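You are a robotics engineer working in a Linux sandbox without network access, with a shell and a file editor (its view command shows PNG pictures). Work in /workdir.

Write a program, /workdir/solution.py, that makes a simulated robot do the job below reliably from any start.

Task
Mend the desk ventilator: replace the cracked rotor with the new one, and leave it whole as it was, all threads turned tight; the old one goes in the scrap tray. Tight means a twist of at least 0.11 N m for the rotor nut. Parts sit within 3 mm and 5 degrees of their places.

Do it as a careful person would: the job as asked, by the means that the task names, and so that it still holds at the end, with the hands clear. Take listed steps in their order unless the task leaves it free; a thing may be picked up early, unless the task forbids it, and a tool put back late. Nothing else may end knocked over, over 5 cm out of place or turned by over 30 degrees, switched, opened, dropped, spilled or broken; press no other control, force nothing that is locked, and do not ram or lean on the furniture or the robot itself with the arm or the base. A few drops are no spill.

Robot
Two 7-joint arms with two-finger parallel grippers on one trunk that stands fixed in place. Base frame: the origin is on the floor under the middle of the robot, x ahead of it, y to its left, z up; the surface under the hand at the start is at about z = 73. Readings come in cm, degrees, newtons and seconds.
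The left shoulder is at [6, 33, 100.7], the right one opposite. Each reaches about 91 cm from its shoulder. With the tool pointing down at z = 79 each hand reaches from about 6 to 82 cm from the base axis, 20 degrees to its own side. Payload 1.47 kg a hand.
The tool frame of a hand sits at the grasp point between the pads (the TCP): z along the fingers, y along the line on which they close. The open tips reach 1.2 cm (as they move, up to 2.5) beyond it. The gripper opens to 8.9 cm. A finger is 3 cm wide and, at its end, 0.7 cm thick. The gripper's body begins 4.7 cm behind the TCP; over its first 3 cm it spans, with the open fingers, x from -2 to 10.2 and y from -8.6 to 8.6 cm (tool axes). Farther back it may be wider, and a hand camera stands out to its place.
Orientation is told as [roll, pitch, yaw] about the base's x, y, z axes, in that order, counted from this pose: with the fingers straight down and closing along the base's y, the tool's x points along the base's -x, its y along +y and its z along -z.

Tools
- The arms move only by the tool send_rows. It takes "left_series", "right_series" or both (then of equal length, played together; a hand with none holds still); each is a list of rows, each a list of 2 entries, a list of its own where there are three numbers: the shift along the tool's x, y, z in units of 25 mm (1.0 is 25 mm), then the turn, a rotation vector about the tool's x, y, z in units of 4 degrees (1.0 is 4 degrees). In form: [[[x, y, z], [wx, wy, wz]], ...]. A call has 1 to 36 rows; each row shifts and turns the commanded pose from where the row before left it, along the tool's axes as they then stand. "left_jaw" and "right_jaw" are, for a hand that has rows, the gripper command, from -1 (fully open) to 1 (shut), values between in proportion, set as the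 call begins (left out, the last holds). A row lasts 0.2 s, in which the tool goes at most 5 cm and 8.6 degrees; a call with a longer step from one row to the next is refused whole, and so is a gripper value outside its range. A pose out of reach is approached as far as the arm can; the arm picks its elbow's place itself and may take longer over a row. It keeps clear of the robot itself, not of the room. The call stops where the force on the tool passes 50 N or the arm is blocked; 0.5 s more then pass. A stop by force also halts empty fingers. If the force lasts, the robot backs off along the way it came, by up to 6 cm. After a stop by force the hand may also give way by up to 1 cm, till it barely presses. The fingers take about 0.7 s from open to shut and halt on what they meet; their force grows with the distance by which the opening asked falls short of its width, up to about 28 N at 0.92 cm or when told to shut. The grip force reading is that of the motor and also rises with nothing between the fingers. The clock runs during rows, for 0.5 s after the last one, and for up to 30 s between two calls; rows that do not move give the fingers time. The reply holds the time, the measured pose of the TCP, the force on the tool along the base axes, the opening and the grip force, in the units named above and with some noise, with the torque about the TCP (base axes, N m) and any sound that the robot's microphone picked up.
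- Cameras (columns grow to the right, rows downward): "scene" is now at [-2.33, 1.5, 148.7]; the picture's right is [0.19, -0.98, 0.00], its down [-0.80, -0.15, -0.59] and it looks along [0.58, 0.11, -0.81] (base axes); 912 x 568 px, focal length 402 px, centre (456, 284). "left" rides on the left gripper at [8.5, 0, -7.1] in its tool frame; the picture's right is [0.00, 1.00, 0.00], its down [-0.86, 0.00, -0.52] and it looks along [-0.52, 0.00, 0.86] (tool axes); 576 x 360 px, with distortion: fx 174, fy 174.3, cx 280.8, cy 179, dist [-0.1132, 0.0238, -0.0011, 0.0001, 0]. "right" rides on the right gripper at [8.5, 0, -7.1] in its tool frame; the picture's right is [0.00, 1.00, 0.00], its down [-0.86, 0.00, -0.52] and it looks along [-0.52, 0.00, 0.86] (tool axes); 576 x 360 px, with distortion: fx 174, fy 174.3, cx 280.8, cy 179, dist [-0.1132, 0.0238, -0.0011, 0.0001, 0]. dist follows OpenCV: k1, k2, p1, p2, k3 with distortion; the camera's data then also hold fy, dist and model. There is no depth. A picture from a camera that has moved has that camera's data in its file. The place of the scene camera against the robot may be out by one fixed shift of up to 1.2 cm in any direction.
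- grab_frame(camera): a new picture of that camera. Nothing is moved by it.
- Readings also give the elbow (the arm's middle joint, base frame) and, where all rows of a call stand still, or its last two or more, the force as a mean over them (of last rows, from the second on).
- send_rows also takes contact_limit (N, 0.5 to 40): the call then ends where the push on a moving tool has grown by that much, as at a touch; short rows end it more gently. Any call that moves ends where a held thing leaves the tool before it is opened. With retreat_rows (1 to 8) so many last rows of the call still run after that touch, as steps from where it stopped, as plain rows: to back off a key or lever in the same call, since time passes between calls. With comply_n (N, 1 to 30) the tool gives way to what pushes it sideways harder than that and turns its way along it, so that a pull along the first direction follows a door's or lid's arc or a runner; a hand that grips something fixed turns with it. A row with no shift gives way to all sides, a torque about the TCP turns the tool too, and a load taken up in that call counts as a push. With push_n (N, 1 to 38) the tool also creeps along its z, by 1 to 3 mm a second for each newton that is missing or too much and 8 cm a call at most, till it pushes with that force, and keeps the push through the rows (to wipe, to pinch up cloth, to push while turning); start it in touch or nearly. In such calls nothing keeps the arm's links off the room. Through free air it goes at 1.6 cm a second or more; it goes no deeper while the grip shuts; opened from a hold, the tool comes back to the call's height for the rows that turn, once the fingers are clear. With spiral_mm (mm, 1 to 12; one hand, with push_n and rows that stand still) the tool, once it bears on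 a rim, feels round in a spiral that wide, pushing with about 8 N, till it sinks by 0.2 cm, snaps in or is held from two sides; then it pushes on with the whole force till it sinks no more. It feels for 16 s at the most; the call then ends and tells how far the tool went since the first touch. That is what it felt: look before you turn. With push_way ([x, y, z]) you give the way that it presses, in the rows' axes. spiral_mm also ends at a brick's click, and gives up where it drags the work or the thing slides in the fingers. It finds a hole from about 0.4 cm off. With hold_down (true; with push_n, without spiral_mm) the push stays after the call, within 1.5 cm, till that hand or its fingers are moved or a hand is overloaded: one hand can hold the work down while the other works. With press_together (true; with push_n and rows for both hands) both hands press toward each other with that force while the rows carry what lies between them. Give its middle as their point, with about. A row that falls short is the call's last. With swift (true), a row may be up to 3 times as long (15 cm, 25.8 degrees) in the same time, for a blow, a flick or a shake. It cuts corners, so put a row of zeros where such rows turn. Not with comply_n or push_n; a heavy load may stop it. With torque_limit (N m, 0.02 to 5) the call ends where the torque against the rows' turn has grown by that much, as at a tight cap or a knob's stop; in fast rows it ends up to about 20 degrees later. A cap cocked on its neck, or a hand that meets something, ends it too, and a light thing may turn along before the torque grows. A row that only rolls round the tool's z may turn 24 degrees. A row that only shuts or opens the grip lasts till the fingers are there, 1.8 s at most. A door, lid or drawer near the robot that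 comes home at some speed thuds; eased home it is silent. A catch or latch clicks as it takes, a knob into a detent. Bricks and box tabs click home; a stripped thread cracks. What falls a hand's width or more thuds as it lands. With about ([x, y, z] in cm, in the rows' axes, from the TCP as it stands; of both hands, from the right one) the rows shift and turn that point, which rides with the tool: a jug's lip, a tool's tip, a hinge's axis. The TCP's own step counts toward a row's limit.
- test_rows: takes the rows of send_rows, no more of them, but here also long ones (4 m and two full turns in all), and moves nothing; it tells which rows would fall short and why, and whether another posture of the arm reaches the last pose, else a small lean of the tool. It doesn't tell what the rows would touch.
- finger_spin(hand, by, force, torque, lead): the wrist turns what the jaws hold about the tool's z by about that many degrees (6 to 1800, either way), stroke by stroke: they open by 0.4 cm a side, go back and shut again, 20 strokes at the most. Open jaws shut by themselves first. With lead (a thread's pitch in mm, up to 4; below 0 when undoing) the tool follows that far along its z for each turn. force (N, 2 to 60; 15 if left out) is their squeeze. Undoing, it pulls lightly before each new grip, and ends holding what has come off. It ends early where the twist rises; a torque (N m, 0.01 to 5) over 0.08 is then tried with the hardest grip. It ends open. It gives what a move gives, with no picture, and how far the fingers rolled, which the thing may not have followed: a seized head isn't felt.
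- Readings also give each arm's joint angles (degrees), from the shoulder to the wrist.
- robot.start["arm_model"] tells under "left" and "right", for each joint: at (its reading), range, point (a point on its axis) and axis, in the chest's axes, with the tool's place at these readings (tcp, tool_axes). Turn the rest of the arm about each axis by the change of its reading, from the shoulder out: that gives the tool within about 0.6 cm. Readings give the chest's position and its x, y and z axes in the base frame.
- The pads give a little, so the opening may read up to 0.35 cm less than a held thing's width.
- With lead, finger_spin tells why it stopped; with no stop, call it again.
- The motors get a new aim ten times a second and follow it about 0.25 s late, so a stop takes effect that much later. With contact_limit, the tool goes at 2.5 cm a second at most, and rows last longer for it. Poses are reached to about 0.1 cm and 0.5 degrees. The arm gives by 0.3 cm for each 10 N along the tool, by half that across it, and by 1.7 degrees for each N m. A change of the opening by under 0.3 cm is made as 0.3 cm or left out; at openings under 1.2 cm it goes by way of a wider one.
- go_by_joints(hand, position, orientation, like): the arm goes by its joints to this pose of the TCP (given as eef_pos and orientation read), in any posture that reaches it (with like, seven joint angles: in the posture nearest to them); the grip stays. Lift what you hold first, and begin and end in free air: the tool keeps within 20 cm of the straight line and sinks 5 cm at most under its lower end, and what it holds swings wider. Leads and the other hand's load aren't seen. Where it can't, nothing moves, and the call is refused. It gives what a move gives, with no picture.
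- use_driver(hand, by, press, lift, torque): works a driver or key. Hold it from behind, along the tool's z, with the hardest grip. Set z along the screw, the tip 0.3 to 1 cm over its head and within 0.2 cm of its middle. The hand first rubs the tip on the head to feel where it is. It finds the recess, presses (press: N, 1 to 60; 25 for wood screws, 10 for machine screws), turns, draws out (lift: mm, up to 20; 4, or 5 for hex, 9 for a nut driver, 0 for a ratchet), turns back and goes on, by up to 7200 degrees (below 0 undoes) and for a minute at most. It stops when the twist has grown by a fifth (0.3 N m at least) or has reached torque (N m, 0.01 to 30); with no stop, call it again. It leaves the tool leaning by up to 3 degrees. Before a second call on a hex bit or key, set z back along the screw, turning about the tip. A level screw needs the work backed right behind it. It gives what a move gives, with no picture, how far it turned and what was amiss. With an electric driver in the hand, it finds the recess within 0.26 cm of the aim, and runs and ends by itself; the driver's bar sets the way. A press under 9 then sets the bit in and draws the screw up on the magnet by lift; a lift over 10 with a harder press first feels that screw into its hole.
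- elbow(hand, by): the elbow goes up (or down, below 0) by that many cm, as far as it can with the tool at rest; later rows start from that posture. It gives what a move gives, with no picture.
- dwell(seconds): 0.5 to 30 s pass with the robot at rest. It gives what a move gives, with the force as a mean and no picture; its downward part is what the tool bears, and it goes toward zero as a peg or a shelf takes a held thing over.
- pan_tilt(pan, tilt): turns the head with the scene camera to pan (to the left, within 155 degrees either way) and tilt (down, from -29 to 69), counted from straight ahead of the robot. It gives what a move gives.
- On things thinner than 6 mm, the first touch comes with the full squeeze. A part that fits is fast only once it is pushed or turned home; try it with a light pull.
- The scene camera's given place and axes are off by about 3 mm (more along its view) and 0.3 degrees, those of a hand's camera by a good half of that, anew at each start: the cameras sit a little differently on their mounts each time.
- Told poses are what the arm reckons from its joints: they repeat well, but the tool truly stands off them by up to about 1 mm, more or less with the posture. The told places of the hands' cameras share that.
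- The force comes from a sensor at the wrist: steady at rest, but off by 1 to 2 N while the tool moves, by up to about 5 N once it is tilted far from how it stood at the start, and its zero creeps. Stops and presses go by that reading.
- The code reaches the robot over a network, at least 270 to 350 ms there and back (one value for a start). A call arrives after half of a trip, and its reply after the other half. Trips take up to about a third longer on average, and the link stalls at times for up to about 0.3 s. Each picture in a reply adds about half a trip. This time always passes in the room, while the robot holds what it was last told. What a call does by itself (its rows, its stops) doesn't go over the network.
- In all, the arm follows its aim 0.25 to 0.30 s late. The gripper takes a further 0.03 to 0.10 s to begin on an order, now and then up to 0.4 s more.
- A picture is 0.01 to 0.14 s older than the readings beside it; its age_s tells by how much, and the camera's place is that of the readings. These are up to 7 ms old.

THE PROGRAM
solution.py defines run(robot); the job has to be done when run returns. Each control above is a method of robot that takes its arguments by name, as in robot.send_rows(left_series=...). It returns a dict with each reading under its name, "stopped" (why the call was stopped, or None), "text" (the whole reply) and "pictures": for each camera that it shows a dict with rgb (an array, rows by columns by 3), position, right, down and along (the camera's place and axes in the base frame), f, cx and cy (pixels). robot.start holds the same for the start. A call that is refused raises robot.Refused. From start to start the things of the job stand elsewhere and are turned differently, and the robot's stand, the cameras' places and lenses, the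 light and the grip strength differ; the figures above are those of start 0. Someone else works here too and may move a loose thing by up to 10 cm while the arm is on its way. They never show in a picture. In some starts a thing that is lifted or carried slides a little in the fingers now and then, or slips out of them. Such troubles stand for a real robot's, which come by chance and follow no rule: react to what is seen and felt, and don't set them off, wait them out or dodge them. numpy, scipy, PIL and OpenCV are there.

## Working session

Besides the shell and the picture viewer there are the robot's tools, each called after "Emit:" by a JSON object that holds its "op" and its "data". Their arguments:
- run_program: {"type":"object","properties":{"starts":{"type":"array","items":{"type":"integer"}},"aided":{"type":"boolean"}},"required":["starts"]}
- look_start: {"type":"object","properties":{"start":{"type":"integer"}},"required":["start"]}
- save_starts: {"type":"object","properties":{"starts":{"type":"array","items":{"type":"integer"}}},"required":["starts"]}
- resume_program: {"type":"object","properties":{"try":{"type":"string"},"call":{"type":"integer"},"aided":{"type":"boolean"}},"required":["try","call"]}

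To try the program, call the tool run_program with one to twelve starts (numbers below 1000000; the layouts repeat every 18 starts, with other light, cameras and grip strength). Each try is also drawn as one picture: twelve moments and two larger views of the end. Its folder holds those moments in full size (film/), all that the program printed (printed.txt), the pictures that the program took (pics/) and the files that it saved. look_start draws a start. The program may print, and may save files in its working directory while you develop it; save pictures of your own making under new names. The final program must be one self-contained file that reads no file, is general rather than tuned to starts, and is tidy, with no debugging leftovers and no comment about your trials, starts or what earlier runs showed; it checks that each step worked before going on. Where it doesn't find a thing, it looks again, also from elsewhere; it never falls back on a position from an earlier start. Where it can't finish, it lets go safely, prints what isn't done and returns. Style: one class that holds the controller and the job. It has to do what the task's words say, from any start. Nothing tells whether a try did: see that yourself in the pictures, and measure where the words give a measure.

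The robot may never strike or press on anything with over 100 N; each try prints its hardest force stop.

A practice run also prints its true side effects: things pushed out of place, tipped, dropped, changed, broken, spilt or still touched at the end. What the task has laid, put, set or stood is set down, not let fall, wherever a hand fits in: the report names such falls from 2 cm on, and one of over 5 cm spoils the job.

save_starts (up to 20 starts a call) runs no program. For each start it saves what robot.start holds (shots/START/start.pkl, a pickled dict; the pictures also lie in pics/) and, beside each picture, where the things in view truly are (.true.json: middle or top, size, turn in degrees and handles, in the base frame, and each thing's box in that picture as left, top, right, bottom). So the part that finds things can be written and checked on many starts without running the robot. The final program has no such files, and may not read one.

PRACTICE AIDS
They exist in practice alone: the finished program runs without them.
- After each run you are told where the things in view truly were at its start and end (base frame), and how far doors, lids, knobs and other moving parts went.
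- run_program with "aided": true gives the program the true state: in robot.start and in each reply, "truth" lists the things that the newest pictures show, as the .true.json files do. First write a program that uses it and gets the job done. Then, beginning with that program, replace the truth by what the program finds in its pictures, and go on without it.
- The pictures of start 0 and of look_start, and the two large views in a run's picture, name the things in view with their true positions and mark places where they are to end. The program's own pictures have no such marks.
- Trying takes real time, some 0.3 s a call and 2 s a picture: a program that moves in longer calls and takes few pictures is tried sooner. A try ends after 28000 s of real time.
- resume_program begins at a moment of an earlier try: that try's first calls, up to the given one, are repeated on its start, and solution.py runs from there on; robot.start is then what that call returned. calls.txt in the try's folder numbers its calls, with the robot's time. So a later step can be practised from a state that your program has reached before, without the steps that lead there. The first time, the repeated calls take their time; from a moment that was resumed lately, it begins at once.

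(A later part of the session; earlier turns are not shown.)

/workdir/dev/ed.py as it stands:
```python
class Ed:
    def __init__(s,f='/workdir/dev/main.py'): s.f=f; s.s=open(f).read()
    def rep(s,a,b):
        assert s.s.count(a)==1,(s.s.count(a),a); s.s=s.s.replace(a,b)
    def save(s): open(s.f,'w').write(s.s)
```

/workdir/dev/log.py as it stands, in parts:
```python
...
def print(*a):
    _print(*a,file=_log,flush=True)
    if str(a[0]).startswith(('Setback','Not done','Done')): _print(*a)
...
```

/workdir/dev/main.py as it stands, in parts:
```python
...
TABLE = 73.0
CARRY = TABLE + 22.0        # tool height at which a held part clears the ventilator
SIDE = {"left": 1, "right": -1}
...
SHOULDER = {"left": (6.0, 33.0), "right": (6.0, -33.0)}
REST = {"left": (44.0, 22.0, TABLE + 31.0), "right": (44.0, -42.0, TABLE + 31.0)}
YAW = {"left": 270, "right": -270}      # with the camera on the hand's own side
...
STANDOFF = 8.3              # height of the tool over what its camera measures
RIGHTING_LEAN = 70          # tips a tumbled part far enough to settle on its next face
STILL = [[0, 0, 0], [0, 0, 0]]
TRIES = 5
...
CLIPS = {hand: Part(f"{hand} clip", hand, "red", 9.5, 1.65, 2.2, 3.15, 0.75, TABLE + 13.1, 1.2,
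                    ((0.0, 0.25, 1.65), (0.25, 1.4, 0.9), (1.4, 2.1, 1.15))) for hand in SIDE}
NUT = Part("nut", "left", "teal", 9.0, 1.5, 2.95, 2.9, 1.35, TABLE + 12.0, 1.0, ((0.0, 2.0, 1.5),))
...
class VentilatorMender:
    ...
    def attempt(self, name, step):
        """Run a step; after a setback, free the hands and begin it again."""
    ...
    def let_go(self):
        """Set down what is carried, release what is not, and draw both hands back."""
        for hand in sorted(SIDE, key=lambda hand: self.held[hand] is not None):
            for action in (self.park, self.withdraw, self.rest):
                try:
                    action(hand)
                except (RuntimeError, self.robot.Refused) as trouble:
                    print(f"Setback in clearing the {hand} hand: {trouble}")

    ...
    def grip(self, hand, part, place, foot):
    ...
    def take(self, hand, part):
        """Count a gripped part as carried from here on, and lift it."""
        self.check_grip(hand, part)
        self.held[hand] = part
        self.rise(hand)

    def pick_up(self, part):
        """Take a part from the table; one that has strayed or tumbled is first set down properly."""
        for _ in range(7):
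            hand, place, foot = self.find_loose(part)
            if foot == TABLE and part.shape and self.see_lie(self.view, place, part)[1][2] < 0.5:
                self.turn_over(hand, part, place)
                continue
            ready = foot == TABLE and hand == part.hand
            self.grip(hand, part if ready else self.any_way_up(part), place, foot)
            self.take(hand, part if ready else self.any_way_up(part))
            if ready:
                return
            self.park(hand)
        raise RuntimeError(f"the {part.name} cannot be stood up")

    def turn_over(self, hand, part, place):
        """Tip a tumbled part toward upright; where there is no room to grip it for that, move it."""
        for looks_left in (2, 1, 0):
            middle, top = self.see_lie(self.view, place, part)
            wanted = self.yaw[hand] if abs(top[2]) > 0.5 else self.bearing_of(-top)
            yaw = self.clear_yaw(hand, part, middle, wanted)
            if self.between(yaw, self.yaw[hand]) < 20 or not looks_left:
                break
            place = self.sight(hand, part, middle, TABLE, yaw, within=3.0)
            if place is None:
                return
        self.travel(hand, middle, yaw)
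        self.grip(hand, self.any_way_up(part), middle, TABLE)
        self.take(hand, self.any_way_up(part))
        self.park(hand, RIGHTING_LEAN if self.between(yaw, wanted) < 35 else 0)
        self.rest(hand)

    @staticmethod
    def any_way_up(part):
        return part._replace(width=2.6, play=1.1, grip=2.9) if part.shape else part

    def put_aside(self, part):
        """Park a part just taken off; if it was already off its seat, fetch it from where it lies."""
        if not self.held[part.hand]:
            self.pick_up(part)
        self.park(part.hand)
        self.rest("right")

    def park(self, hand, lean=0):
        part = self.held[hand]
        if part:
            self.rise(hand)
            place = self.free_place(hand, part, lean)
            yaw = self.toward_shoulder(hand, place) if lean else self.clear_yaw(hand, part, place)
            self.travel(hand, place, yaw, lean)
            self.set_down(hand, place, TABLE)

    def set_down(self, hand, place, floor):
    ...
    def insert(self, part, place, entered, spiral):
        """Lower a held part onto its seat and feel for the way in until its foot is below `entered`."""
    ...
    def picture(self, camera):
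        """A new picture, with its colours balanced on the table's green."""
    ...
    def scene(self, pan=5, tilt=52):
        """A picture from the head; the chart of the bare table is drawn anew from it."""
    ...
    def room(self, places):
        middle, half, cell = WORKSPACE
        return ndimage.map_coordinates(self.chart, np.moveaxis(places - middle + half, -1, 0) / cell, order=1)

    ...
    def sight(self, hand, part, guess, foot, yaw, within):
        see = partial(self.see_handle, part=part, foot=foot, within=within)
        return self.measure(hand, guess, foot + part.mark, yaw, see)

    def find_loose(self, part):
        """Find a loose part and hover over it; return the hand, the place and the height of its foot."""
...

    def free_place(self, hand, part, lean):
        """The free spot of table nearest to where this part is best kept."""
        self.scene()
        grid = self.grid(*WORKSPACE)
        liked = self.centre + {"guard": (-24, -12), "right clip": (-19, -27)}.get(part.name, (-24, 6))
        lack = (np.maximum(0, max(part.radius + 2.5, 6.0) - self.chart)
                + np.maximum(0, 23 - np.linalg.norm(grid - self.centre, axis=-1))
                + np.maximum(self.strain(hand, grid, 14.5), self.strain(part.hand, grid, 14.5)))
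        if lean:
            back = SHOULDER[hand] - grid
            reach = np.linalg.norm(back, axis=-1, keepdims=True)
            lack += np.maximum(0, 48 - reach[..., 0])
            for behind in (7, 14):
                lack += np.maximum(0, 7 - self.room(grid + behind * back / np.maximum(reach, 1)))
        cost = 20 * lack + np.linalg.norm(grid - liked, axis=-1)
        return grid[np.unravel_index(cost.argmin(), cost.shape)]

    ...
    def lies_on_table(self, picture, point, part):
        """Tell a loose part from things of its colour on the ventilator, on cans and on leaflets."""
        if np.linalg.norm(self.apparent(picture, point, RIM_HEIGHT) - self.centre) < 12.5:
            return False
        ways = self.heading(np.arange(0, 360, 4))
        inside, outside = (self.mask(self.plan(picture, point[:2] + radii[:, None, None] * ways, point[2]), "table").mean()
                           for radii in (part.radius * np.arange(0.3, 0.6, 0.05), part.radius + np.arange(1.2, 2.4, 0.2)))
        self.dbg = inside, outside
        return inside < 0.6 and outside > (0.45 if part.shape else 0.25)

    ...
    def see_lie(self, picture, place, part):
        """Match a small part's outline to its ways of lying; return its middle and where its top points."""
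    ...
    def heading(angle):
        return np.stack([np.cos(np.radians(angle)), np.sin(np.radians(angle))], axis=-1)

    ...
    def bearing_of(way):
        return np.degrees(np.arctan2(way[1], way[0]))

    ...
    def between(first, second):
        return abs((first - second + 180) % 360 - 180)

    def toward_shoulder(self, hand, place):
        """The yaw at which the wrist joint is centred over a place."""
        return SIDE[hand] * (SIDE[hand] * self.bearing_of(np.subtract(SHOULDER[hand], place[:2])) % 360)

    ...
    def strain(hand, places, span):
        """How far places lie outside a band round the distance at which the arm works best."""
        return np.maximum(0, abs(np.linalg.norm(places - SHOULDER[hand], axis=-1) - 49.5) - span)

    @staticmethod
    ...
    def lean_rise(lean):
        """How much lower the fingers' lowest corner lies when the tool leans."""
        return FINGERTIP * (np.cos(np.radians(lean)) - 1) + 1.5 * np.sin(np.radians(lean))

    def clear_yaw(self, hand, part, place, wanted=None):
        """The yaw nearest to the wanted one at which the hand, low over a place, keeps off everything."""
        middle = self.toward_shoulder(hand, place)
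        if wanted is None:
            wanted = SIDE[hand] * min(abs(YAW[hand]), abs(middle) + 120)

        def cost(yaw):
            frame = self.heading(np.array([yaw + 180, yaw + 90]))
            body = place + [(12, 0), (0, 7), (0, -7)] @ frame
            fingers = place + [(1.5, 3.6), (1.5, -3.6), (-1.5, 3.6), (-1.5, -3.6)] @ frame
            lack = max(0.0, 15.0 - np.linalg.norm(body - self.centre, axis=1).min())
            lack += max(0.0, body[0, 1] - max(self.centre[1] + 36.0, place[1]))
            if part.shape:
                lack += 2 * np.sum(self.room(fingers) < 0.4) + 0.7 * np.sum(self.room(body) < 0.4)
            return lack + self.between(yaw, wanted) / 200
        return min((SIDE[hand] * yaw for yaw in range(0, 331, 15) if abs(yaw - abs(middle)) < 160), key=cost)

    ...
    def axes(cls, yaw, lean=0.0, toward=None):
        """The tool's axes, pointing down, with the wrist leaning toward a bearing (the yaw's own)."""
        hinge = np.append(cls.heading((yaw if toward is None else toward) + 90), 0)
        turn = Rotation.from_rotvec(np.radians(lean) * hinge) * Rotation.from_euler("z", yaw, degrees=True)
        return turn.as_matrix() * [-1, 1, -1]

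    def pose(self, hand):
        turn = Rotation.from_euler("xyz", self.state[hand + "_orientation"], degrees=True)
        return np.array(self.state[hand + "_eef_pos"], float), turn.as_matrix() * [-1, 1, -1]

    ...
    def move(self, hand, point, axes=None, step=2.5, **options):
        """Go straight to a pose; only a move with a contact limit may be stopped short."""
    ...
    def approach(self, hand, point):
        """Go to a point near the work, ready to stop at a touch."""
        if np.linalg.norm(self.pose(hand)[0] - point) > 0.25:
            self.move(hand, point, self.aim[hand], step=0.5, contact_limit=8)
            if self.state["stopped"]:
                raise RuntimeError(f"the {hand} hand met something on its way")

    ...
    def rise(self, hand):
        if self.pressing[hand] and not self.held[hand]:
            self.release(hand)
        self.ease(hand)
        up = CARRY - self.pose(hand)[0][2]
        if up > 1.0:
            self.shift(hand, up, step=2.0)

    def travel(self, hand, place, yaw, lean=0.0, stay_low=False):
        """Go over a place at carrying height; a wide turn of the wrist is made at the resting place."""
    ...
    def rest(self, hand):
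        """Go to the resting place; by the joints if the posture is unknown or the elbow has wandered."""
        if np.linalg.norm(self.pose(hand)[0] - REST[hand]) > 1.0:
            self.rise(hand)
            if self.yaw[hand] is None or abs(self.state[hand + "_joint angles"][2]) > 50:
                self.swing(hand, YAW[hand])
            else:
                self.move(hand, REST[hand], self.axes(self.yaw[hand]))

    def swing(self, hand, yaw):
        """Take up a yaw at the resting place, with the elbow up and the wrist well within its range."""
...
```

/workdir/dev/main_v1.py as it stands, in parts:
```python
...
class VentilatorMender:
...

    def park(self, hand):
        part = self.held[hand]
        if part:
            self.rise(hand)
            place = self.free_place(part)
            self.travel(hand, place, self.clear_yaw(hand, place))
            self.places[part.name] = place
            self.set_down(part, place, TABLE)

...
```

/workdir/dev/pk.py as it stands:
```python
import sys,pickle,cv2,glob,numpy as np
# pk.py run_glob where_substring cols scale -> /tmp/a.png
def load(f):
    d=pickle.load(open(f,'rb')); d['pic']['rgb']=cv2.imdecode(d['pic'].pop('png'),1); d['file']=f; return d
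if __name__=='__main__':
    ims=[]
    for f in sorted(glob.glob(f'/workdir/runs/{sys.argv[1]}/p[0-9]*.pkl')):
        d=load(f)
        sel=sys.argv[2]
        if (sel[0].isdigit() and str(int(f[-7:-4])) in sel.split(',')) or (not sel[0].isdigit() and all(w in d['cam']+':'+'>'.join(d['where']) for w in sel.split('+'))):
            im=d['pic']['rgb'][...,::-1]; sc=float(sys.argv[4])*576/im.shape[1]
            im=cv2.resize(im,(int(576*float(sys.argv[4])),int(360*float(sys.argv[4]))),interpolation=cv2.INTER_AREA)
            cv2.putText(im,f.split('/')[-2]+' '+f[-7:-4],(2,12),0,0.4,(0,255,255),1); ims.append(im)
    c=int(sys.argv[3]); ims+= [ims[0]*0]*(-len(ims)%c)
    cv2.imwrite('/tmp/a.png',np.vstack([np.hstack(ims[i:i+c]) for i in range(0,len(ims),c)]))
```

```bash
cd /workdir; python3 dev/pk.py 027_start1 "7,8,10,11,19,20" 2 1.2; ls runs/026_start3/p0*.pkl | wc -l; grep -n "PIC\|CLIP\|Setback" runs/026_start3/log.txt | cut -c1-150 | head -70
```

```text
42
4:#4 PIC 1 scene find_ventilator
5:      CLIP [59.0, 8.8, 87.2] 0
6:      CLIP [59.0, -12.8, 87.2] 0
10:#8 PIC 2 left find_ventilator>survey>measure
15:#13 PIC 3 left find_ventilator>calibrate>measure
20:#18 PIC 4 left find_ventilator>calibrate>measure
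26:#24 PIC 5 right find_ventilator>calibrate>measure
31:#29 PIC 6 right find_ventilator>calibrate>measure
35:#33 PIC 7 left take_clip_off>survey>measure
44:#42 PIC 8 left take_clip_off>sight>measure
55:#53 PIC 9 scene take_clip_off>put_aside>park>free_place
56:      CLIP [59.1, 8.8, 92.8] 0
67:#64 PIC 10 left take_clip_off>survey>measure
68:      CLIP [35.0, 4.0, 74.0] 0
78:#74 PIC 11 right take_clip_off>sight>measure
90:#86 PIC 12 scene take_clip_off>put_aside>park>free_place
92:      CLIP [59.1, -12.8, 93.0] 1
95:Setback in 'take the right clip off': the right clip is not in the fingers
106:#99 PIC 13 left take_clip_off>survey>measure
107:      CLIP [30.6, -27.4, 74.3] 110
117:#109 PIC 14 right take_clip_off>sight>measure
122:#114 PIC 15 scene take_clip_off>put_aside>find_loose
125:#117 PIC 16 right take_clip_off>put_aside>find_loose>sight>measure
131:#123 PIC 17 left take_guard_off>survey>measure
134:#126 PIC 18 left take_guard_off>sight>measure
140:#132 PIC 19 scene take_guard_off>put_aside>park>free_place
152:#143 PIC 20 left unscrew_nut>survey>measure
156:#146 PIC 21 left unscrew_nut>sight>measure
168:#158 PIC 22 scene unscrew_nut>put_aside>park>free_place
182:#171 PIC 23 left scrap_old_rotor>survey>measure
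184:#172 PIC 24 scene scrap_old_rotor>find_tray
188:#176 PIC 25 left scrap_old_rotor>find_tray>look_at_tray
205:#193 PIC 26 left scrap_old_rotor>look_at_tray
212:#199 PIC 27 left fit_new_rotor>survey>measure
213:#200 PIC 28 scene fit_new_rotor>pick_up>find_loose
218:#205 PIC 29 left fit_new_rotor>pick_up>find_loose>sight>measure
237:#224 PIC 30 left screw_nut_on>survey>measure
239:#225 PIC 31 scene screw_nut_on>pick_up>find_loose
242:#228 PIC 32 left screw_nut_on>pick_up>find_loose>sight>measure
262:#248 PIC 33 left tighten_nut>survey>measure
267:#250 PIC 34 left tighten_nut>survey>measure
287:#270 PIC 35 left fit_guard>survey>measure
288:#271 PIC 36 scene fit_guard>pick_up>find_loose
291:#274 PIC 37 left fit_guard>pick_up>find_loose>sight>measure
305:#288 PIC 38 left fit_clip>survey>measure
308:#290 PIC 39 scene fit_clip>pick_up>find_loose
311:#293 PIC 40 left fit_clip>pick_up>find_loose>sight>measure
339:#321 PIC 41 left fit_clip>survey>measure
340:      CLIP [60.9, 10.0, 87.2] 0
342:#323 PIC 42 scene fit_clip>pick_up>find_loose
```

View /tmp/a.png

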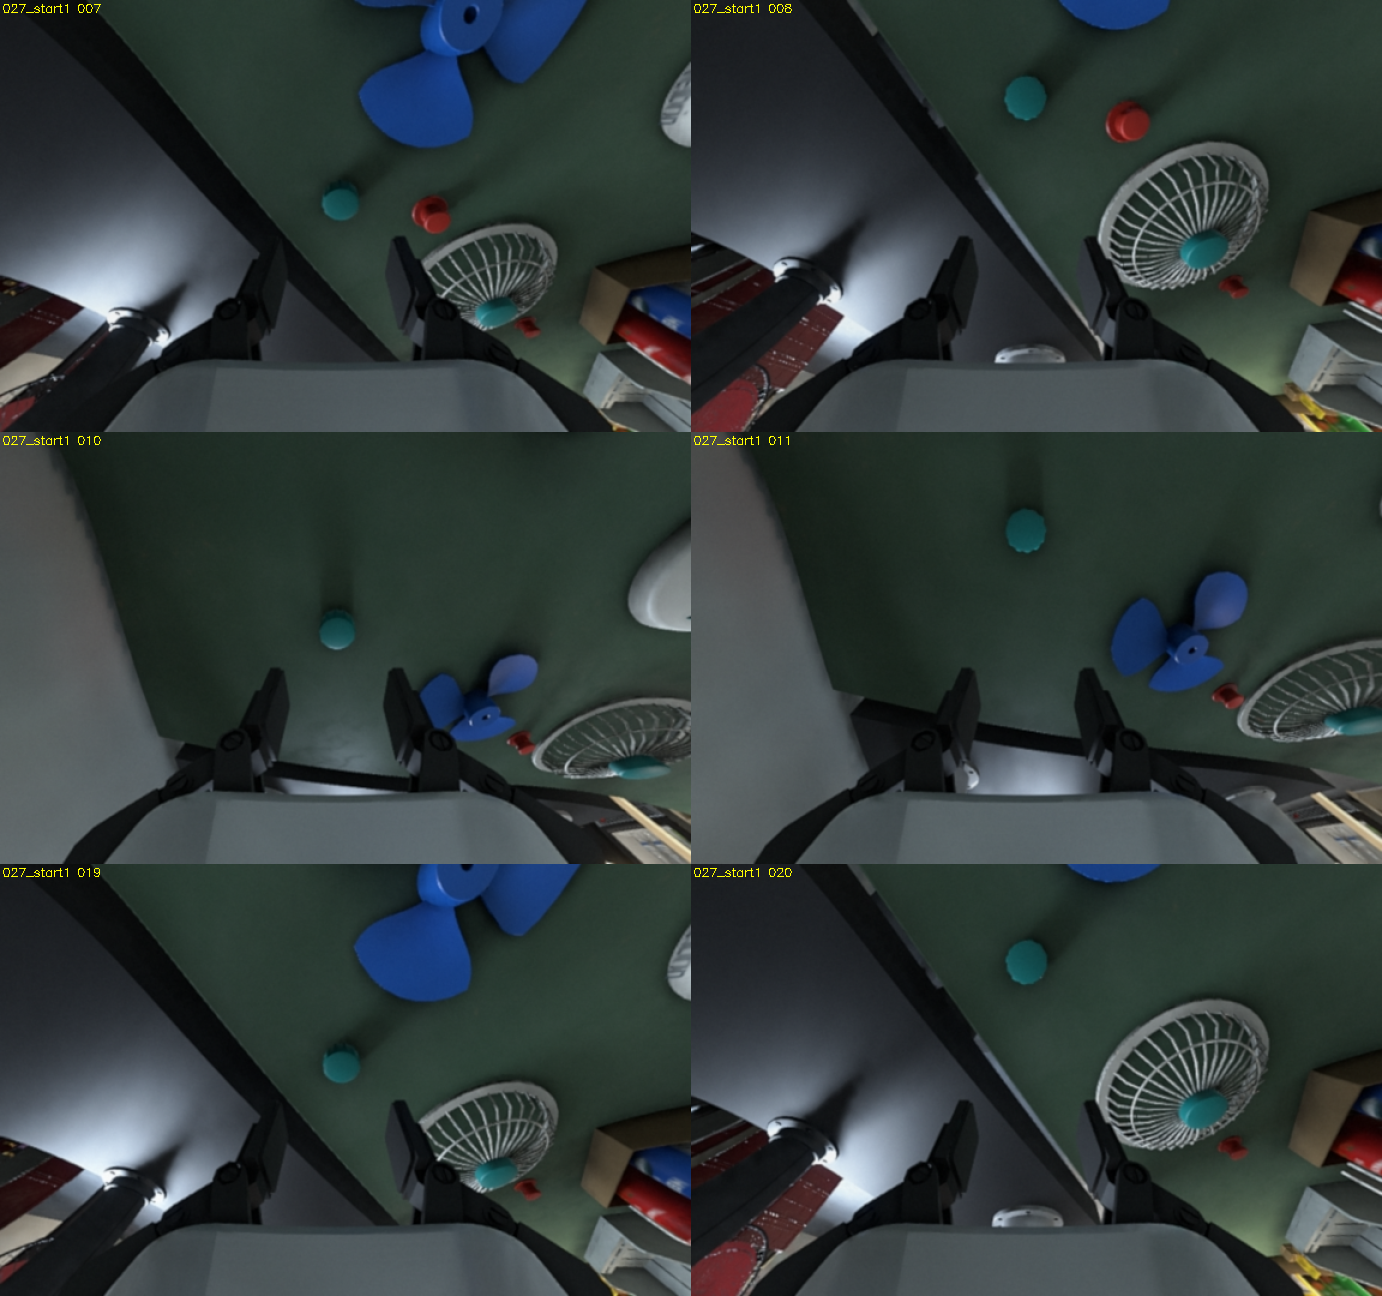

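```bash
cd /workdir; cat > dev/e20.py <<'EOF'
import sys; sys.path.insert(0,'/workdir/dev')
from ed import Ed
e=Ed()
a=e.s.index('    def pick_up(self, part):'); b=e.s.index('    @staticmethod\n    def any_way_up')
e.s=e.s[:a]+'''    def pick_up(self, part):
        """Take a part from the table; one that has strayed or tumbled is first set down properly."""
        for _ in range(TRIES):
            hand, place, foot = self.find_loose(part)
            if foot == TABLE and part.shape:
                middle, top = self.see_lie(self.view, place, part)
                if top[2] < 0.5:
                    self.stand_up(hand, part, middle, top)
                    continue
            ready = foot == TABLE and hand == part.hand
            self.grip(hand, part if ready else self.any_way_up(part), place, foot)
            self.take(hand, part if ready else self.any_way_up(part))
            if ready:
                return
            self.park(hand)
        raise RuntimeError(f"the {part.name} cannot be stood up")

    def stand_up(self, hand, part, middle, top):
        """Carry a tumbled part into the open, turn its top to the camera and tip it till it stands."""
        wanted = self.yaw[hand] if abs(top[2]) > 0.5 else self.bearing_of(-top)
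        yaw = self.clear_yaw(hand, part, middle, wanted)
        self.travel(hand, middle, yaw)
        self.grip(hand, self.any_way_up(part), middle, TABLE)
        self.take(hand, self.any_way_up(part))
        place = self.free_place(hand, part, room=11.0)
        across = self.toward_shoulder(hand, place) + 90 * SIDE[hand]
        self.travel(hand, place, across - 180 * SIDE[hand] * (self.between(yaw, wanted) > 90))
        self.set_down(hand, place, TABLE)
        for _ in range(3):
            place = self.sight(hand, part, place, TABLE, across, within=5.0)
            if place is None:
                break
            middle, top = self.see_lie(self.view, place, part)
            askew = 0 if abs(top[2]) > 0.5 else (self.bearing_of(-top) - across + 180) % 360 - 180
            if top[2] > 0.5 or abs(askew) > 35:
                break
            self.tip(hand, part, middle, across + askew)
        self.rest(hand)

    def tip(self, hand, part, middle, yaw):
        """Grip a part leaning one way and set it down leaning the other, so that it settles on its next face."""
        part = self.any_way_up(part)
        part = part._replace(grip=part.grip + self.lean_rise(-TIP_LEANS[0]))
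        before, after = (middle + 1.8 * np.sin(np.radians(lean)) * self.heading(yaw) for lean in TIP_LEANS)
        self.travel(hand, before, yaw, TIP_LEANS[0])
        self.grip(hand, part, before, TABLE)
        self.take(hand, part)
        self.travel(hand, after, yaw, TIP_LEANS[1])
        self.set_down(hand, after, TABLE)
        self.rise(hand)

'''+e.s[b:]
e.rep('RIGHTING_LEAN = 70          # tips a tumbled part far enough to settle on its next face','TIP_LEANS = -25, 50         # of the tool, where it takes and where it leaves a tumbled part')
e.rep('''    def park(self, hand, lean=0):
        part = self.held[hand]
        if part:
            self.rise(hand)
            place = self.free_place(hand, part, lean)
            yaw = self.toward_shoulder(hand, place) if lean else self.clear_yaw(hand, part, place)
            self.travel(hand, place, yaw, lean)
''','''    def park(self, hand):
        part = self.held[hand]
        if part:
            self.rise(hand)
            place = self.free_place(hand, part, room=max(part.radius + 2.5, 6.0))
            self.travel(hand, place, self.clear_yaw(hand, part, place))
''')
e.rep('def free_place(self, hand, part, lean):','def free_place(self, hand, part, room):')
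e.rep('np.maximum(0, max(part.radius + 2.5, 6.0) - self.chart)','np.maximum(0, room - self.chart)')
e.rep('''        if lean:
            back = SHOULDER[hand] - grid
            reach = np.linalg.norm(back, axis=-1, keepdims=True)
            lack += np.maximum(0, 48 - reach[..., 0])
            for behind in (7, 14):
                lack += np.maximum(0, 7 - self.room(grid + behind * back / np.maximum(reach, 1)))
''','')
e.rep('''        """How far places lie outside a band round the distance at which the arm works best."""
        return np.maximum(0, abs(np.linalg.norm(places - SHOULDER[hand], axis=-1) - 49.5) - span)
''','''        """How far places lie outside a band round the arm's best reach, or across on the other side."""
        off_reach = abs(np.linalg.norm(places - SHOULDER[hand], axis=-1) - 49.5)
        return np.maximum(0, np.maximum(off_reach, -SIDE[hand] * places[..., 1] - 5.0) - span)
''')
e.rep('''            for action in (self.park, self.withdraw, self.rest):
''','''            unload = [self.park, self.rest, self.park] if self.held[hand] else []
            for action in unload + [self.withdraw, self.rest]:
''')
e.rep('''            if self.yaw[hand] is None or abs(self.state[hand + "_joint angles"][2]) > 50:
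                self.swing(hand, YAW[hand])
            else:
                self.move(hand, REST[hand], self.axes(self.yaw[hand]))
''','''            if self.yaw[hand] is not None and abs(self.state[hand + "_joint angles"][2]) < 50:
                self.move(hand, REST[hand], self.axes(self.yaw[hand]))
                return
            self.yaw[hand] = None
            try:
                self.swing(hand, YAW[hand])
            except self.robot.Refused:
                self.move(hand, REST[hand], self.axes(self.bearing_of(self.pose(hand)[1][:, 1]) - 90))
                self.swing(hand, YAW[hand])
''')
e.rep('        self.dbg = inside, outside\n','')
e.rep('''        return min((SIDE[hand] * yaw for yaw in range(0, 331, 15) if abs(yaw - abs(middle)) < 160), key=cost)''',
'''        return min((SIDE[hand] * yaw for yaw in range(0, 331, 15) if abs(yaw - abs(middle)) < 160), key=cost)''')
e.save()
EOF
python3 dev/e20.py
cat > dev/drop3.py <<'EOF'

class Drops(Logged):
    def samples(s, hand, part, place, yaw):
        p0=s.pose(hand)[0]; v=s.view
        s.approach(hand,(*(place+8.0*s.heading(yaw)),p0[2]+1)); s.picture(hand)
        s.move(hand,(*(place+8.0*s.heading(yaw)),CARRY)); s.picture(hand)
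        s.view=v
    def run(s):
        s.centre=np.array([58.9,-2.0]); s.bearing=90.; s.camera_shift['left'][:2]=(-0.34,0.14)
        s.places={'nut':np.array([26,3.1]),'left clip':np.array([32.5,-2.5]),'right clip':np.array([40.9,-29.]),'guard':np.array([35,-16.5])}
        s.let_go()
        for part,tips in ((CLIPS['right'],2),(NUT,3)):
            def drop():
                h=part.hand
                hand,place,foot=s.find_loose(part)
                s.grip(h,part,place,foot); s.take(h,part)
                place=s.free_place(h,part,11.0); across=s.toward_shoulder(h,place)+90*SIDE[h]
                s.travel(h,place,across); s.set_down(h,place,TABLE)
                for i in range(tips+1):
                    place=s.sight(h,part,place,TABLE,across,5.0)
                    m,top=s.see_lie(s.view,place,part)
                    s.samples(h,part,place,across)
                    if i<tips: s.tip(h,part,m,across)
                print('Setback: tipped',part.name)
            try: drop()
            except Exception as t: print('Setback',t)
            s.let_go()
            s.attempt('recover',lambda:(s.pick_up(part),s.park(part.hand))); s.let_go()
        s.scene()
Main=Drops
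EOF
cat dev/main.py dev/log.py dev/drop3.py > solution.py; python3 -c "import solution"; python3 - <<'EOF'
import sys; sys.path.insert(0,'/workdir')
import solution as S, numpy as np
V=S.VentilatorMender
for y in (0,90,200,-270):
    print(y,V.bearing_of(V.axes(y,30)[:,1])-90)
EOF
```

```text
0 0.0
90 90.0
200 -160.0
-270 -270.0
```

Emit:
{"op": "resume_program", "data": {"try": "026_start1", "call": 147, "aided": true}}

```text
start 1: the program ran to its end; ended at 1010 s after 219 calls; force stops 1, the hardest at 50 N; side effects: none; picture: runs/029_start1/film.png
truly, at the start (base frame, cm): new rotor middle [37.4, 9.7, 74.4], turned -137.0 degrees; front guard middle [59.0, -2.0, 87.9], turned -90.0 degrees; rotor nut middle [59.0, -2.0, 86.0], turned -90.0 degrees; guard clip middle [59.0, 8.8, 87.2], turned -90.0 degrees; guard clip middle [59.0, -12.8, 87.2], turned -90.0 degrees; cracked rotor middle [59.0, -2.6, 83.6], turned -90.0 degrees; scrap top [69.0, 25.3, 73.4], turned -92.0 degrees; herring can middle [53.7, -26.3, 77.8], turned -56.0 degrees; desk ventilator middle [59.0, -2.0, 80.1], turned -90.0 degrees; tomato paste can middle [62.0, -26.3, 77.8], turned -100.0 degrees; tomato paste can middle [53.7, -34.6, 77.8], turned -73.0 degrees; tomato paste can middle [62.0, -34.6, 77.8], turned -88.0 degrees; card tray middle [62.0, -30.5, 74.7], turned -90.0 degrees; herring can middle [70.3, -26.3, 77.8], turned -140.0 degrees; herring can middle [70.3, -34.6, 77.8], turned -139.0 degrees; divider middle [64.0, -42.7, 78.2], turned -90.0 degrees
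truly, at the end (base frame, cm): new rotor middle [37.4, 9.7, 74.4], turned -137.0 degrees; front guard middle [35.0, -16.5, 75.4], turned -134.0 degrees; rotor nut middle [26.0, 2.4, 74.0], turned -25.0 degrees; guard clip middle [32.5, -2.5, 74.0], turned -135.0 degrees; guard clip middle [40.9, -31.6, 74.0], turned -82.0 degrees; cracked rotor middle [58.9, -2.6, 83.6], turned -89.0 degrees; scrap top [69.0, 25.3, 73.4], turned -92.0 degrees; tomato paste can middle [53.7, -34.6, 77.8], turned -73.0 degrees; herring can middle [53.7, -26.3, 77.8], turned -56.0 degrees; tomato paste can middle [62.0, -34.6, 77.8], turned -88.0 degrees; divider middle [64.0, -42.7, 78.2], turned -90.0 degrees; divider middle [64.0, -45.5, 78.2], turned -90.0 degrees; divider middle [64.0, -48.3, 78.2], turned -90.0 degrees; tomato paste can middle [62.0, -26.3, 77.8], turned -100.0 degrees; divider block middle [64.0, -45.5, 74.2], turned 0.0 degrees; card tray middle [62.0, -30.5, 74.7], turned -90.0 degrees
Setback: tipped right clip
Setback stopped in row 4 (left hand): the force on the tool passed its limit at 50 N (the readings are from after the stop); the commanded pose is now the measured one
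```

```bash
cd /workdir; grep -n "LIE\|Setback\|stopped\|reach\|leant\|heard\|tip>" runs/029_start1/log.txt | cut -c1-270
```

```text
29:      LIE right clip [ 39.58 -43.61] [0. 0. 1.] true ([39.5, -43.6, 74.0], 0, -106.0)
35:#29 571.5 tip>travel r  p=[39.39,-44.38,95.09] o=[-0.3,-24.7,72.9] F=[-1.4,0.0,0.3] Tz=-0.08 gap=6.04 J=[-16,-18,-16,139,21,66,66] 
36:#30 572.8 tip>grip>jaw r  p=[39.41,-44.38,95.08] o=[-0.3,-24.8,72.9] F=[-1.4,0.1,0.4] Tz=-0.09 gap=5.24 J=[-16,-18,-16,139,21,66,66] 
37:#31 580.3 tip>grip>settle>approach r  p=[39.4,-44.32,78.7] o=[0.5,-25.1,72.6] F=[-2.0,0.0,0.7] Tz=-0.12 gap=5.24 J=[-13,4,-17,147,40,43,45] 
38:#32 582.2 tip>grip r  p=[39.44,-44.32,76.26] o=[0.5,-25.1,72.6] F=[-1.4,-0.3,0.3] Tz=-0.07 gap=5.24 J=[-13,9,-16,146,45,40,40] 
39:#33 583.7 tip>grip>jaw r  p=[39.42,-44.31,76.28] o=[0.5,-25.1,72.6] F=[-1.4,-0.3,0.6] Tz=-0.09 gap=2.21 J=[-13,9,-16,146,45,40,40] 
40:#34 586.6 tip>take>rise>shift r  p=[39.37,-44.41,95.04] o=[0.4,-25.1,72.6] F=[-1.6,0.0,0.3] Tz=-0.1 gap=2.21 J=[-16,-18,-16,139,21,66,66] inhand [0.36,-0.05,2.3] tilt 0 
41:#35 590.1 tip>travel r  p=[40.07,-42.35,95.03] o=[-0.2,50.1,72.4] F=[0.2,0.6,-0.6] Tz=0.01 gap=2.21 J=[-17,-6,28,134,-41,82,135] inhand [0.3,-0.01,2.27] tilt 75 
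42:#36 592.0 tip>set_down r  p=[39.93,-42.23,84.24] o=[-0.1,50.0,72.5] F=[0.1,0.9,-0.9] Tz=0.01 gap=2.21 J=[-16,9,27,137,-49,73,150] inhand [0.32,0.04,2.31] tilt 75 
43:#37 595.3 tip>set_down r  p=[40.16,-42.28,78.33] o=[-0.2,50.0,72.4] F=[0.5,0.4,-0.4] Tz=-0.04 gap=2.21 J=[-15,20,24,136,-55,70,159] inhand [0.34,-0.04,2.32] tilt 75 
44:#38 599.0 tip>set_down>touch r  p=[40.13,-42.21,76.1] o=[-0.2,50.0,72.4] F=[0.0,0.4,0.0] Tz=-0.03 gap=2.21 J=[-14,24,23,135,-58,69,162] inhand [0.36,0.04,2.3] tilt 75 ['TOUCH']
45:#39 600.3 tip>set_down>release>jaw r  p=[40.13,-42.21,76.1] o=[-0.2,50.0,72.4] F=[0.3,0.3,-0.6] Tz=-0.02 gap=3.84 J=[-14,24,23,135,-58,69,162] 
46:#40 601.8 tip>set_down>release>shift r  p=[40.1,-42.25,79.09] o=[-0.1,50.0,72.5] F=[0.2,0.4,-0.6] Tz=-0.02 gap=3.84 J=[-14,18,24,136,-54,70,158] 
47:#41 604.4 tip>rise>shift r  p=[40.06,-42.23,94.96] o=[-0.2,49.9,72.4] F=[0.1,0.4,-0.7] Tz=0.01 gap=3.84 J=[-14,-6,25,134,-41,82,135] 
55:      LIE right clip [ 40.11 -43.47] [ 0.61  0.73 -0.31] true ([40.1, -43.4, 74.3], 110, 59.0)
60:#52 626.2 tip>travel r  p=[39.92,-44.19,95.05] o=[-0.4,-24.8,73.0] F=[-1.5,-0.2,0.0] Tz=-0.09 gap=6.04 J=[-12,-18,-19,139,21,65,67] 
61:#53 627.5 tip>grip>jaw r  p=[39.92,-44.18,95.05] o=[-0.3,-24.7,72.9] F=[-1.7,-0.1,0.3] Tz=-0.1 gap=5.24 J=[-12,-18,-18,139,21,65,67] 
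62:#54 635.0 tip>grip>settle>approach r  p=[39.88,-44.21,78.61] o=[0.2,-25.1,72.5] F=[-1.6,-0.4,1.0] Tz=-0.09 gap=5.24 J=[-10,5,-19,146,41,42,45] 
63:#55 637.0 tip>grip r  p=[39.88,-44.16,76.34] o=[0.3,-25.1,72.5] F=[-1.7,-0.6,0.8] Tz=-0.09 gap=5.24 J=[-10,9,-18,146,46,40,40] 
64:#56 638.5 tip>grip>jaw r  p=[39.87,-44.16,76.35] o=[0.2,-25.1,72.5] F=[-1.7,-0.6,1.1] Tz=-0.1 gap=3.12 J=[-10,9,-18,146,46,40,40] 
65:#57 641.4 tip>take>rise>shift r  p=[39.83,-44.12,94.96] o=[0.3,-25.1,72.5] F=[-1.9,-0.1,0.4] Tz=-0.11 gap=3.12 J=[-13,-17,-18,139,21,66,67] inhand [0.21,-0.27,2.17] tilt 110 
66:#58 644.9 tip>travel r  p=[40.7,-42.21,95.04] o=[0.4,49.9,72.7] F=[0.7,0.5,0.0] Tz=-0.06 gap=3.12 J=[-13,-4,24,132,-41,83,135] inhand [0.21,-0.26,2.17] tilt 162 
67:#59 646.8 tip>set_down r  p=[40.46,-42.17,84.29] o=[0.4,49.8,72.7] F=[0.4,0.2,-0.3] Tz=-0.03 gap=3.12 J=[-12,10,23,136,-48,73,149] inhand [0.13,-0.28,2.15] tilt 162 
68:#60 650.1 tip>set_down r  p=[40.57,-42.21,78.32] o=[0.5,49.8,72.7] F=[0.1,0.4,-0.4] Tz=0.01 gap=3.12 J=[-11,20,20,135,-54,70,157] inhand [0.15,-0.29,2.22] tilt 162 
69:#61 654.1 tip>set_down>touch r  p=[40.62,-42.16,75.78] o=[0.4,49.8,72.7] F=[0.4,0.2,-0.2] Tz=-0.02 gap=3.12 J=[-10,24,19,134,-56,68,160] inhand [0.14,-0.32,2.14] tilt 162 ['TOUCH']
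70:#62 655.4 tip>set_down>release>jaw r  p=[40.62,-42.16,75.78] o=[0.4,49.8,72.7] F=[0.2,0.0,-0.5] Tz=-0.02 gap=4.72 J=[-10,24,19,134,-56,68,160] 
71:#63 656.9 tip>set_down>release>shift r  p=[40.55,-42.16,78.71] o=[0.4,49.8,72.7] F=[0.0,0.1,-0.5] Tz=-0.01 gap=4.72 J=[-11,19,20,135,-54,70,157] 
72:#64 659.6 tip>rise>shift r  p=[40.56,-42.03,95.05] o=[0.4,49.7,72.7] F=[0.5,0.1,-0.7] Tz=-0.05 gap=4.72 J=[-10,-4,21,132,-41,83,135] 
80:      LIE right clip [ 40.76 -44.2 ] [ 0.  0. -1.] true ([40.6, -44.2, 74.0], 180, 60.0)
85:Setback: tipped right clip
94:      LIE right clip [ 40.71 -44.09] [ 0.  0. -1.] true ([40.6, -44.2, 74.0], 180, 60.0)
119:      LIE right clip [ 39.7  -43.43] [ 0.  0. -1.] true ([39.6, -43.4, 74.0], 180, -3.0)
120:#104 746.9 pick_up>stand_up>tip>travel>rise>shift r  p=[39.89,-42.7,95.03] o=[0.0,-0.1,72.6] F=[-0.7,-0.5,0.5] Tz=0.01 gap=5.96 J=[-16,-22,0,141,0,60,91] 
121:#105 748.6 pick_up>stand_up>tip>travel r  p=[39.54,-44.2,95.02] o=[-0.1,-24.9,72.7] F=[-1.3,-0.3,0.5] Tz=-0.07 gap=5.96 J=[-15,-18,-16,139,21,66,67] 
122:#106 749.9 pick_up>stand_up>tip>grip>jaw r  p=[39.56,-44.19,95.05] o=[-0.1,-24.8,72.8] F=[-1.4,-0.4,0.5] Tz=-0.06 gap=5.28 J=[-15,-18,-16,139,21,66,67] 
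123:#107 757.4 pick_up>stand_up>tip>grip>settle>approach r  p=[39.47,-44.16,78.58] o=[0.1,-25.3,72.3] F=[-1.0,-0.8,0.4] Tz=-0.05 gap=5.28 J=[-13,4,-17,147,41,42,44] 
124:#108 759.3 pick_up>stand_up>tip>grip r  p=[39.55,-44.2,76.33] o=[0.1,-25.3,72.2] F=[-1.6,-0.6,0.4] Tz=-0.07 gap=5.28 J=[-13,9,-16,146,46,40,40] 
125:#109 760.6 pick_up>stand_up>tip>grip>jaw r  p=[39.55,-44.19,76.36] o=[0.1,-25.3,72.2] F=[-1.5,-0.6,0.4] Tz=-0.08 gap=3.17 J=[-13,9,-16,146,46,40,40] 
126:#110 763.7 pick_up>stand_up>tip>take>rise>shift r  p=[39.53,-44.19,95.05] o=[0.1,-25.3,72.2] F=[-1.6,-0.3,0.5] Tz=-0.09 gap=3.17 J=[-16,-18,-16,139,22,66,67] inhand [0.29,-0.05,2.35] tilt 180 
127:#111 767.1 pick_up>stand_up>tip>travel r  p=[40.09,-42.07,95.06] o=[0.1,50.1,72.6] F=[0.5,0.8,-0.5] Tz=-0.03 gap=3.17 J=[-17,-5,28,133,-40,82,135] inhand [0.33,-0.02,2.36] tilt 105 
128:#112 769.0 pick_up>stand_up>tip>set_down r  p=[40.14,-42.11,84.25] o=[0.2,50.0,72.7] F=[0.4,0.3,-0.2] Tz=-0.03 gap=3.17 J=[-16,10,27,137,-49,74,150] inhand [0.25,0.04,2.4] tilt 105 
129:#113 772.3 pick_up>stand_up>tip>set_down r  p=[40.14,-42.18,78.27] o=[0.2,50.0,72.6] F=[0.6,0.5,-0.3] Tz=-0.03 gap=3.17 J=[-15,20,24,136,-55,70,158] inhand [0.33,0.03,2.37] tilt 105 
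130:#114 776.1 pick_up>stand_up>tip>set_down>touch r  p=[40.09,-42.16,75.75] o=[0.2,50.0,72.6] F=[0.6,0.6,-0.3] Tz=-0.05 gap=3.17 J=[-14,24,23,135,-58,69,162] inhand [0.35,-0.03,2.36] tilt 105 ['TOUCH']
131:#115 777.5 pick_up>stand_up>tip>set_down>release>jaw r  p=[40.08,-42.16,75.75] o=[0.2,50.0,72.7] F=[0.6,0.5,-0.7] Tz=-0.04 gap=4.75 J=[-14,24,23,135,-58,69,162] 
132:#116 779.0 pick_up>stand_up>tip>set_down>release>shift r  p=[40.06,-42.22,78.77] o=[0.2,50.0,72.7] F=[0.5,0.4,-0.7] Tz=-0.05 gap=4.8 J=[-14,19,24,136,-54,70,158] 
133:#117 781.7 pick_up>stand_up>tip>rise>shift r  p=[40.09,-42.13,94.91] o=[0.1,49.9,72.6] F=[0.8,0.4,-0.6] Tz=-0.08 gap=4.8 J=[-14,-5,25,133,-41,82,135] 
141:      LIE right clip [ 39.54 -43.99] [-0.33 -0.89 -0.31] true ([39.5, -44.0, 74.3], 110, -12.0)
142:#124 796.8 pick_up>stand_up>tip>travel>rise>shift r  p=[39.71,-43.5,95.0] o=[0.0,-0.3,72.7] F=[-0.3,-0.6,-0.1] Tz=0.01 gap=6.0 J=[-16,-22,-2,141,0,60,90] 
143:#125 798.5 pick_up>stand_up>tip>travel r  p=[39.36,-44.7,95.05] o=[-0.2,-24.9,70.0] F=[-0.9,-0.4,-0.1] Tz=-0.03 gap=5.96 J=[-15,-19,-17,140,21,64,69] 
144:#126 799.8 pick_up>stand_up>tip>grip>jaw r  p=[39.36,-44.71,95.02] o=[-0.1,-25.0,70.0] F=[-1.1,0.0,0.2] Tz=-0.06 gap=5.28 J=[-15,-19,-18,140,21,65,68] 
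145:#127 807.3 pick_up>stand_up>tip>grip>settle>approach r  p=[39.4,-44.76,78.6] o=[-0.1,-25.0,70.0] F=[-1.3,-0.6,0.6] Tz=-0.05 gap=5.28 J=[-12,4,-18,148,42,41,45] 
146:#128 808.4 pick_up>stand_up>tip>grip>settle r  p=[39.27,-44.67,78.72] o=[-0.1,-25.0,70.0] F=[-1.5,-0.7,0.6] Tz=-0.07 gap=5.28 J=[-12,4,-18,148,41,41,46] 
147:#129 810.3 pick_up>stand_up>tip>grip r  p=[39.26,-44.69,76.28] o=[-0.1,-25.0,70.0] F=[-0.8,-0.5,0.4] Tz=-0.03 gap=5.28 J=[-12,8,-17,147,47,39,40] 
148:#130 812.4 pick_up>stand_up>tip>grip>jaw r  p=[39.25,-44.69,76.29] o=[-0.1,-25.0,70.0] F=[-0.9,-0.5,0.2] Tz=-0.03 gap=3.19 J=[-12,8,-17,147,47,39,40] 
149:#131 815.3 pick_up>stand_up>tip>take>rise>shift r  p=[39.24,-44.71,95.09] o=[-0.1,-25.0,70.0] F=[-1.6,-0.5,0.4] Tz=-0.09 gap=3.19 J=[-15,-19,-17,140,21,65,68] inhand [0.24,-0.03,2.08] tilt 108 
150:#132 818.6 pick_up>stand_up>tip>travel r  p=[40.05,-42.67,95.06] o=[0.1,50.1,70.3] F=[0.7,0.0,-0.4] Tz=-0.07 gap=3.19 J=[-16,-4,26,132,-40,84,136] inhand [0.21,-0.04,2.06] tilt 33 
151:#133 820.5 pick_up>stand_up>tip>set_down r  p=[39.96,-42.66,84.3] o=[0.1,50.0,70.3] F=[0.9,0.1,-0.3] Tz=-0.09 gap=3.19 J=[-16,10,25,136,-48,74,150] inhand [0.19,-0.03,2.1] tilt 33 
152:#134 824.0 pick_up>stand_up>tip>set_down r  p=[40.08,-42.77,78.3] o=[0.1,50.0,70.2] F=[0.4,-0.2,-0.4] Tz=-0.04 gap=3.19 J=[-14,20,22,135,-54,70,158] inhand [0.19,-0.01,2.1] tilt 33 
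153:#135 827.8 pick_up>stand_up>tip>set_down>touch r  p=[40.06,-42.79,75.94] o=[0.1,49.9,70.3] F=[0.9,0.3,-0.4] Tz=-0.06 gap=3.19 J=[-13,24,21,134,-56,69,161] inhand [0.23,-0.02,2.04] tilt 33 ['TOUCH']
154:#136 829.1 pick_up>stand_up>tip>set_down>release>jaw r  p=[40.05,-42.79,75.94] o=[0.1,50.0,70.3] F=[0.8,0.4,-0.7] Tz=-0.06 gap=4.8 J=[-13,24,21,134,-56,69,161] 
155:#137 830.6 pick_up>stand_up>tip>set_down>release>shift r  p=[40.09,-42.79,78.97] o=[0.1,49.9,70.3] F=[0.6,0.0,-0.5] Tz=-0.07 gap=4.8 J=[-14,19,22,135,-53,71,157] 
156:#138 833.4 pick_up>stand_up>tip>rise>shift r  p=[40.11,-42.71,94.99] o=[0.1,49.9,70.3] F=[0.6,0.0,-0.3] Tz=-0.06 gap=4.8 J=[-13,-4,23,132,-40,84,136] 
165:      LIE right clip [ 39.32 -44.52] [0. 0. 1.] true ([39.2, -44.5, 74.0], 0, -38.0)
173:      LIE right clip [ 39.23 -44.44] [0. 0. 1.] true ([39.2, -44.5, 74.0], 0, -38.0)
215:      LIE nut [41.17 34.65] [-0. -1.  0.] true ([41.2, 34.5, 74.0], 0, -100.0)
220:#193 952.9 tip>travel l  p=[41.17,34.75,94.89] o=[0.2,-22.8,-88.2] F=[-0.2,0.4,-0.1] Tz=0.0 gap=6.04 J=[8,-20,-23,140,17,64,71] ['the left forearm leant on something,up to 19 N','stopped in row 4 (left hand): the force on the tool passed its limit at 50 N (the readi
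221:Setback stopped in row 4 (left hand): the force on the tool passed its limit at 50 N (the readings are from after the stop); the commanded pose is now the measured one
222:#194 955.5 let_go>rest>swing l  p=[44.05,22.07,104.03] o=[0.0,0.1,-90.1] F=[0.0,0.8,-0.2] Tz=-0.02 gap=6.04 J=[15,-16,1,122,0,75,106] ['the left forearm leant on something,up to 7 N']
228:      LIE nut [41.24 34.38] [0. 0. 1.] true ([41.2, 34.5, 74.0], 0, -100.0)
```

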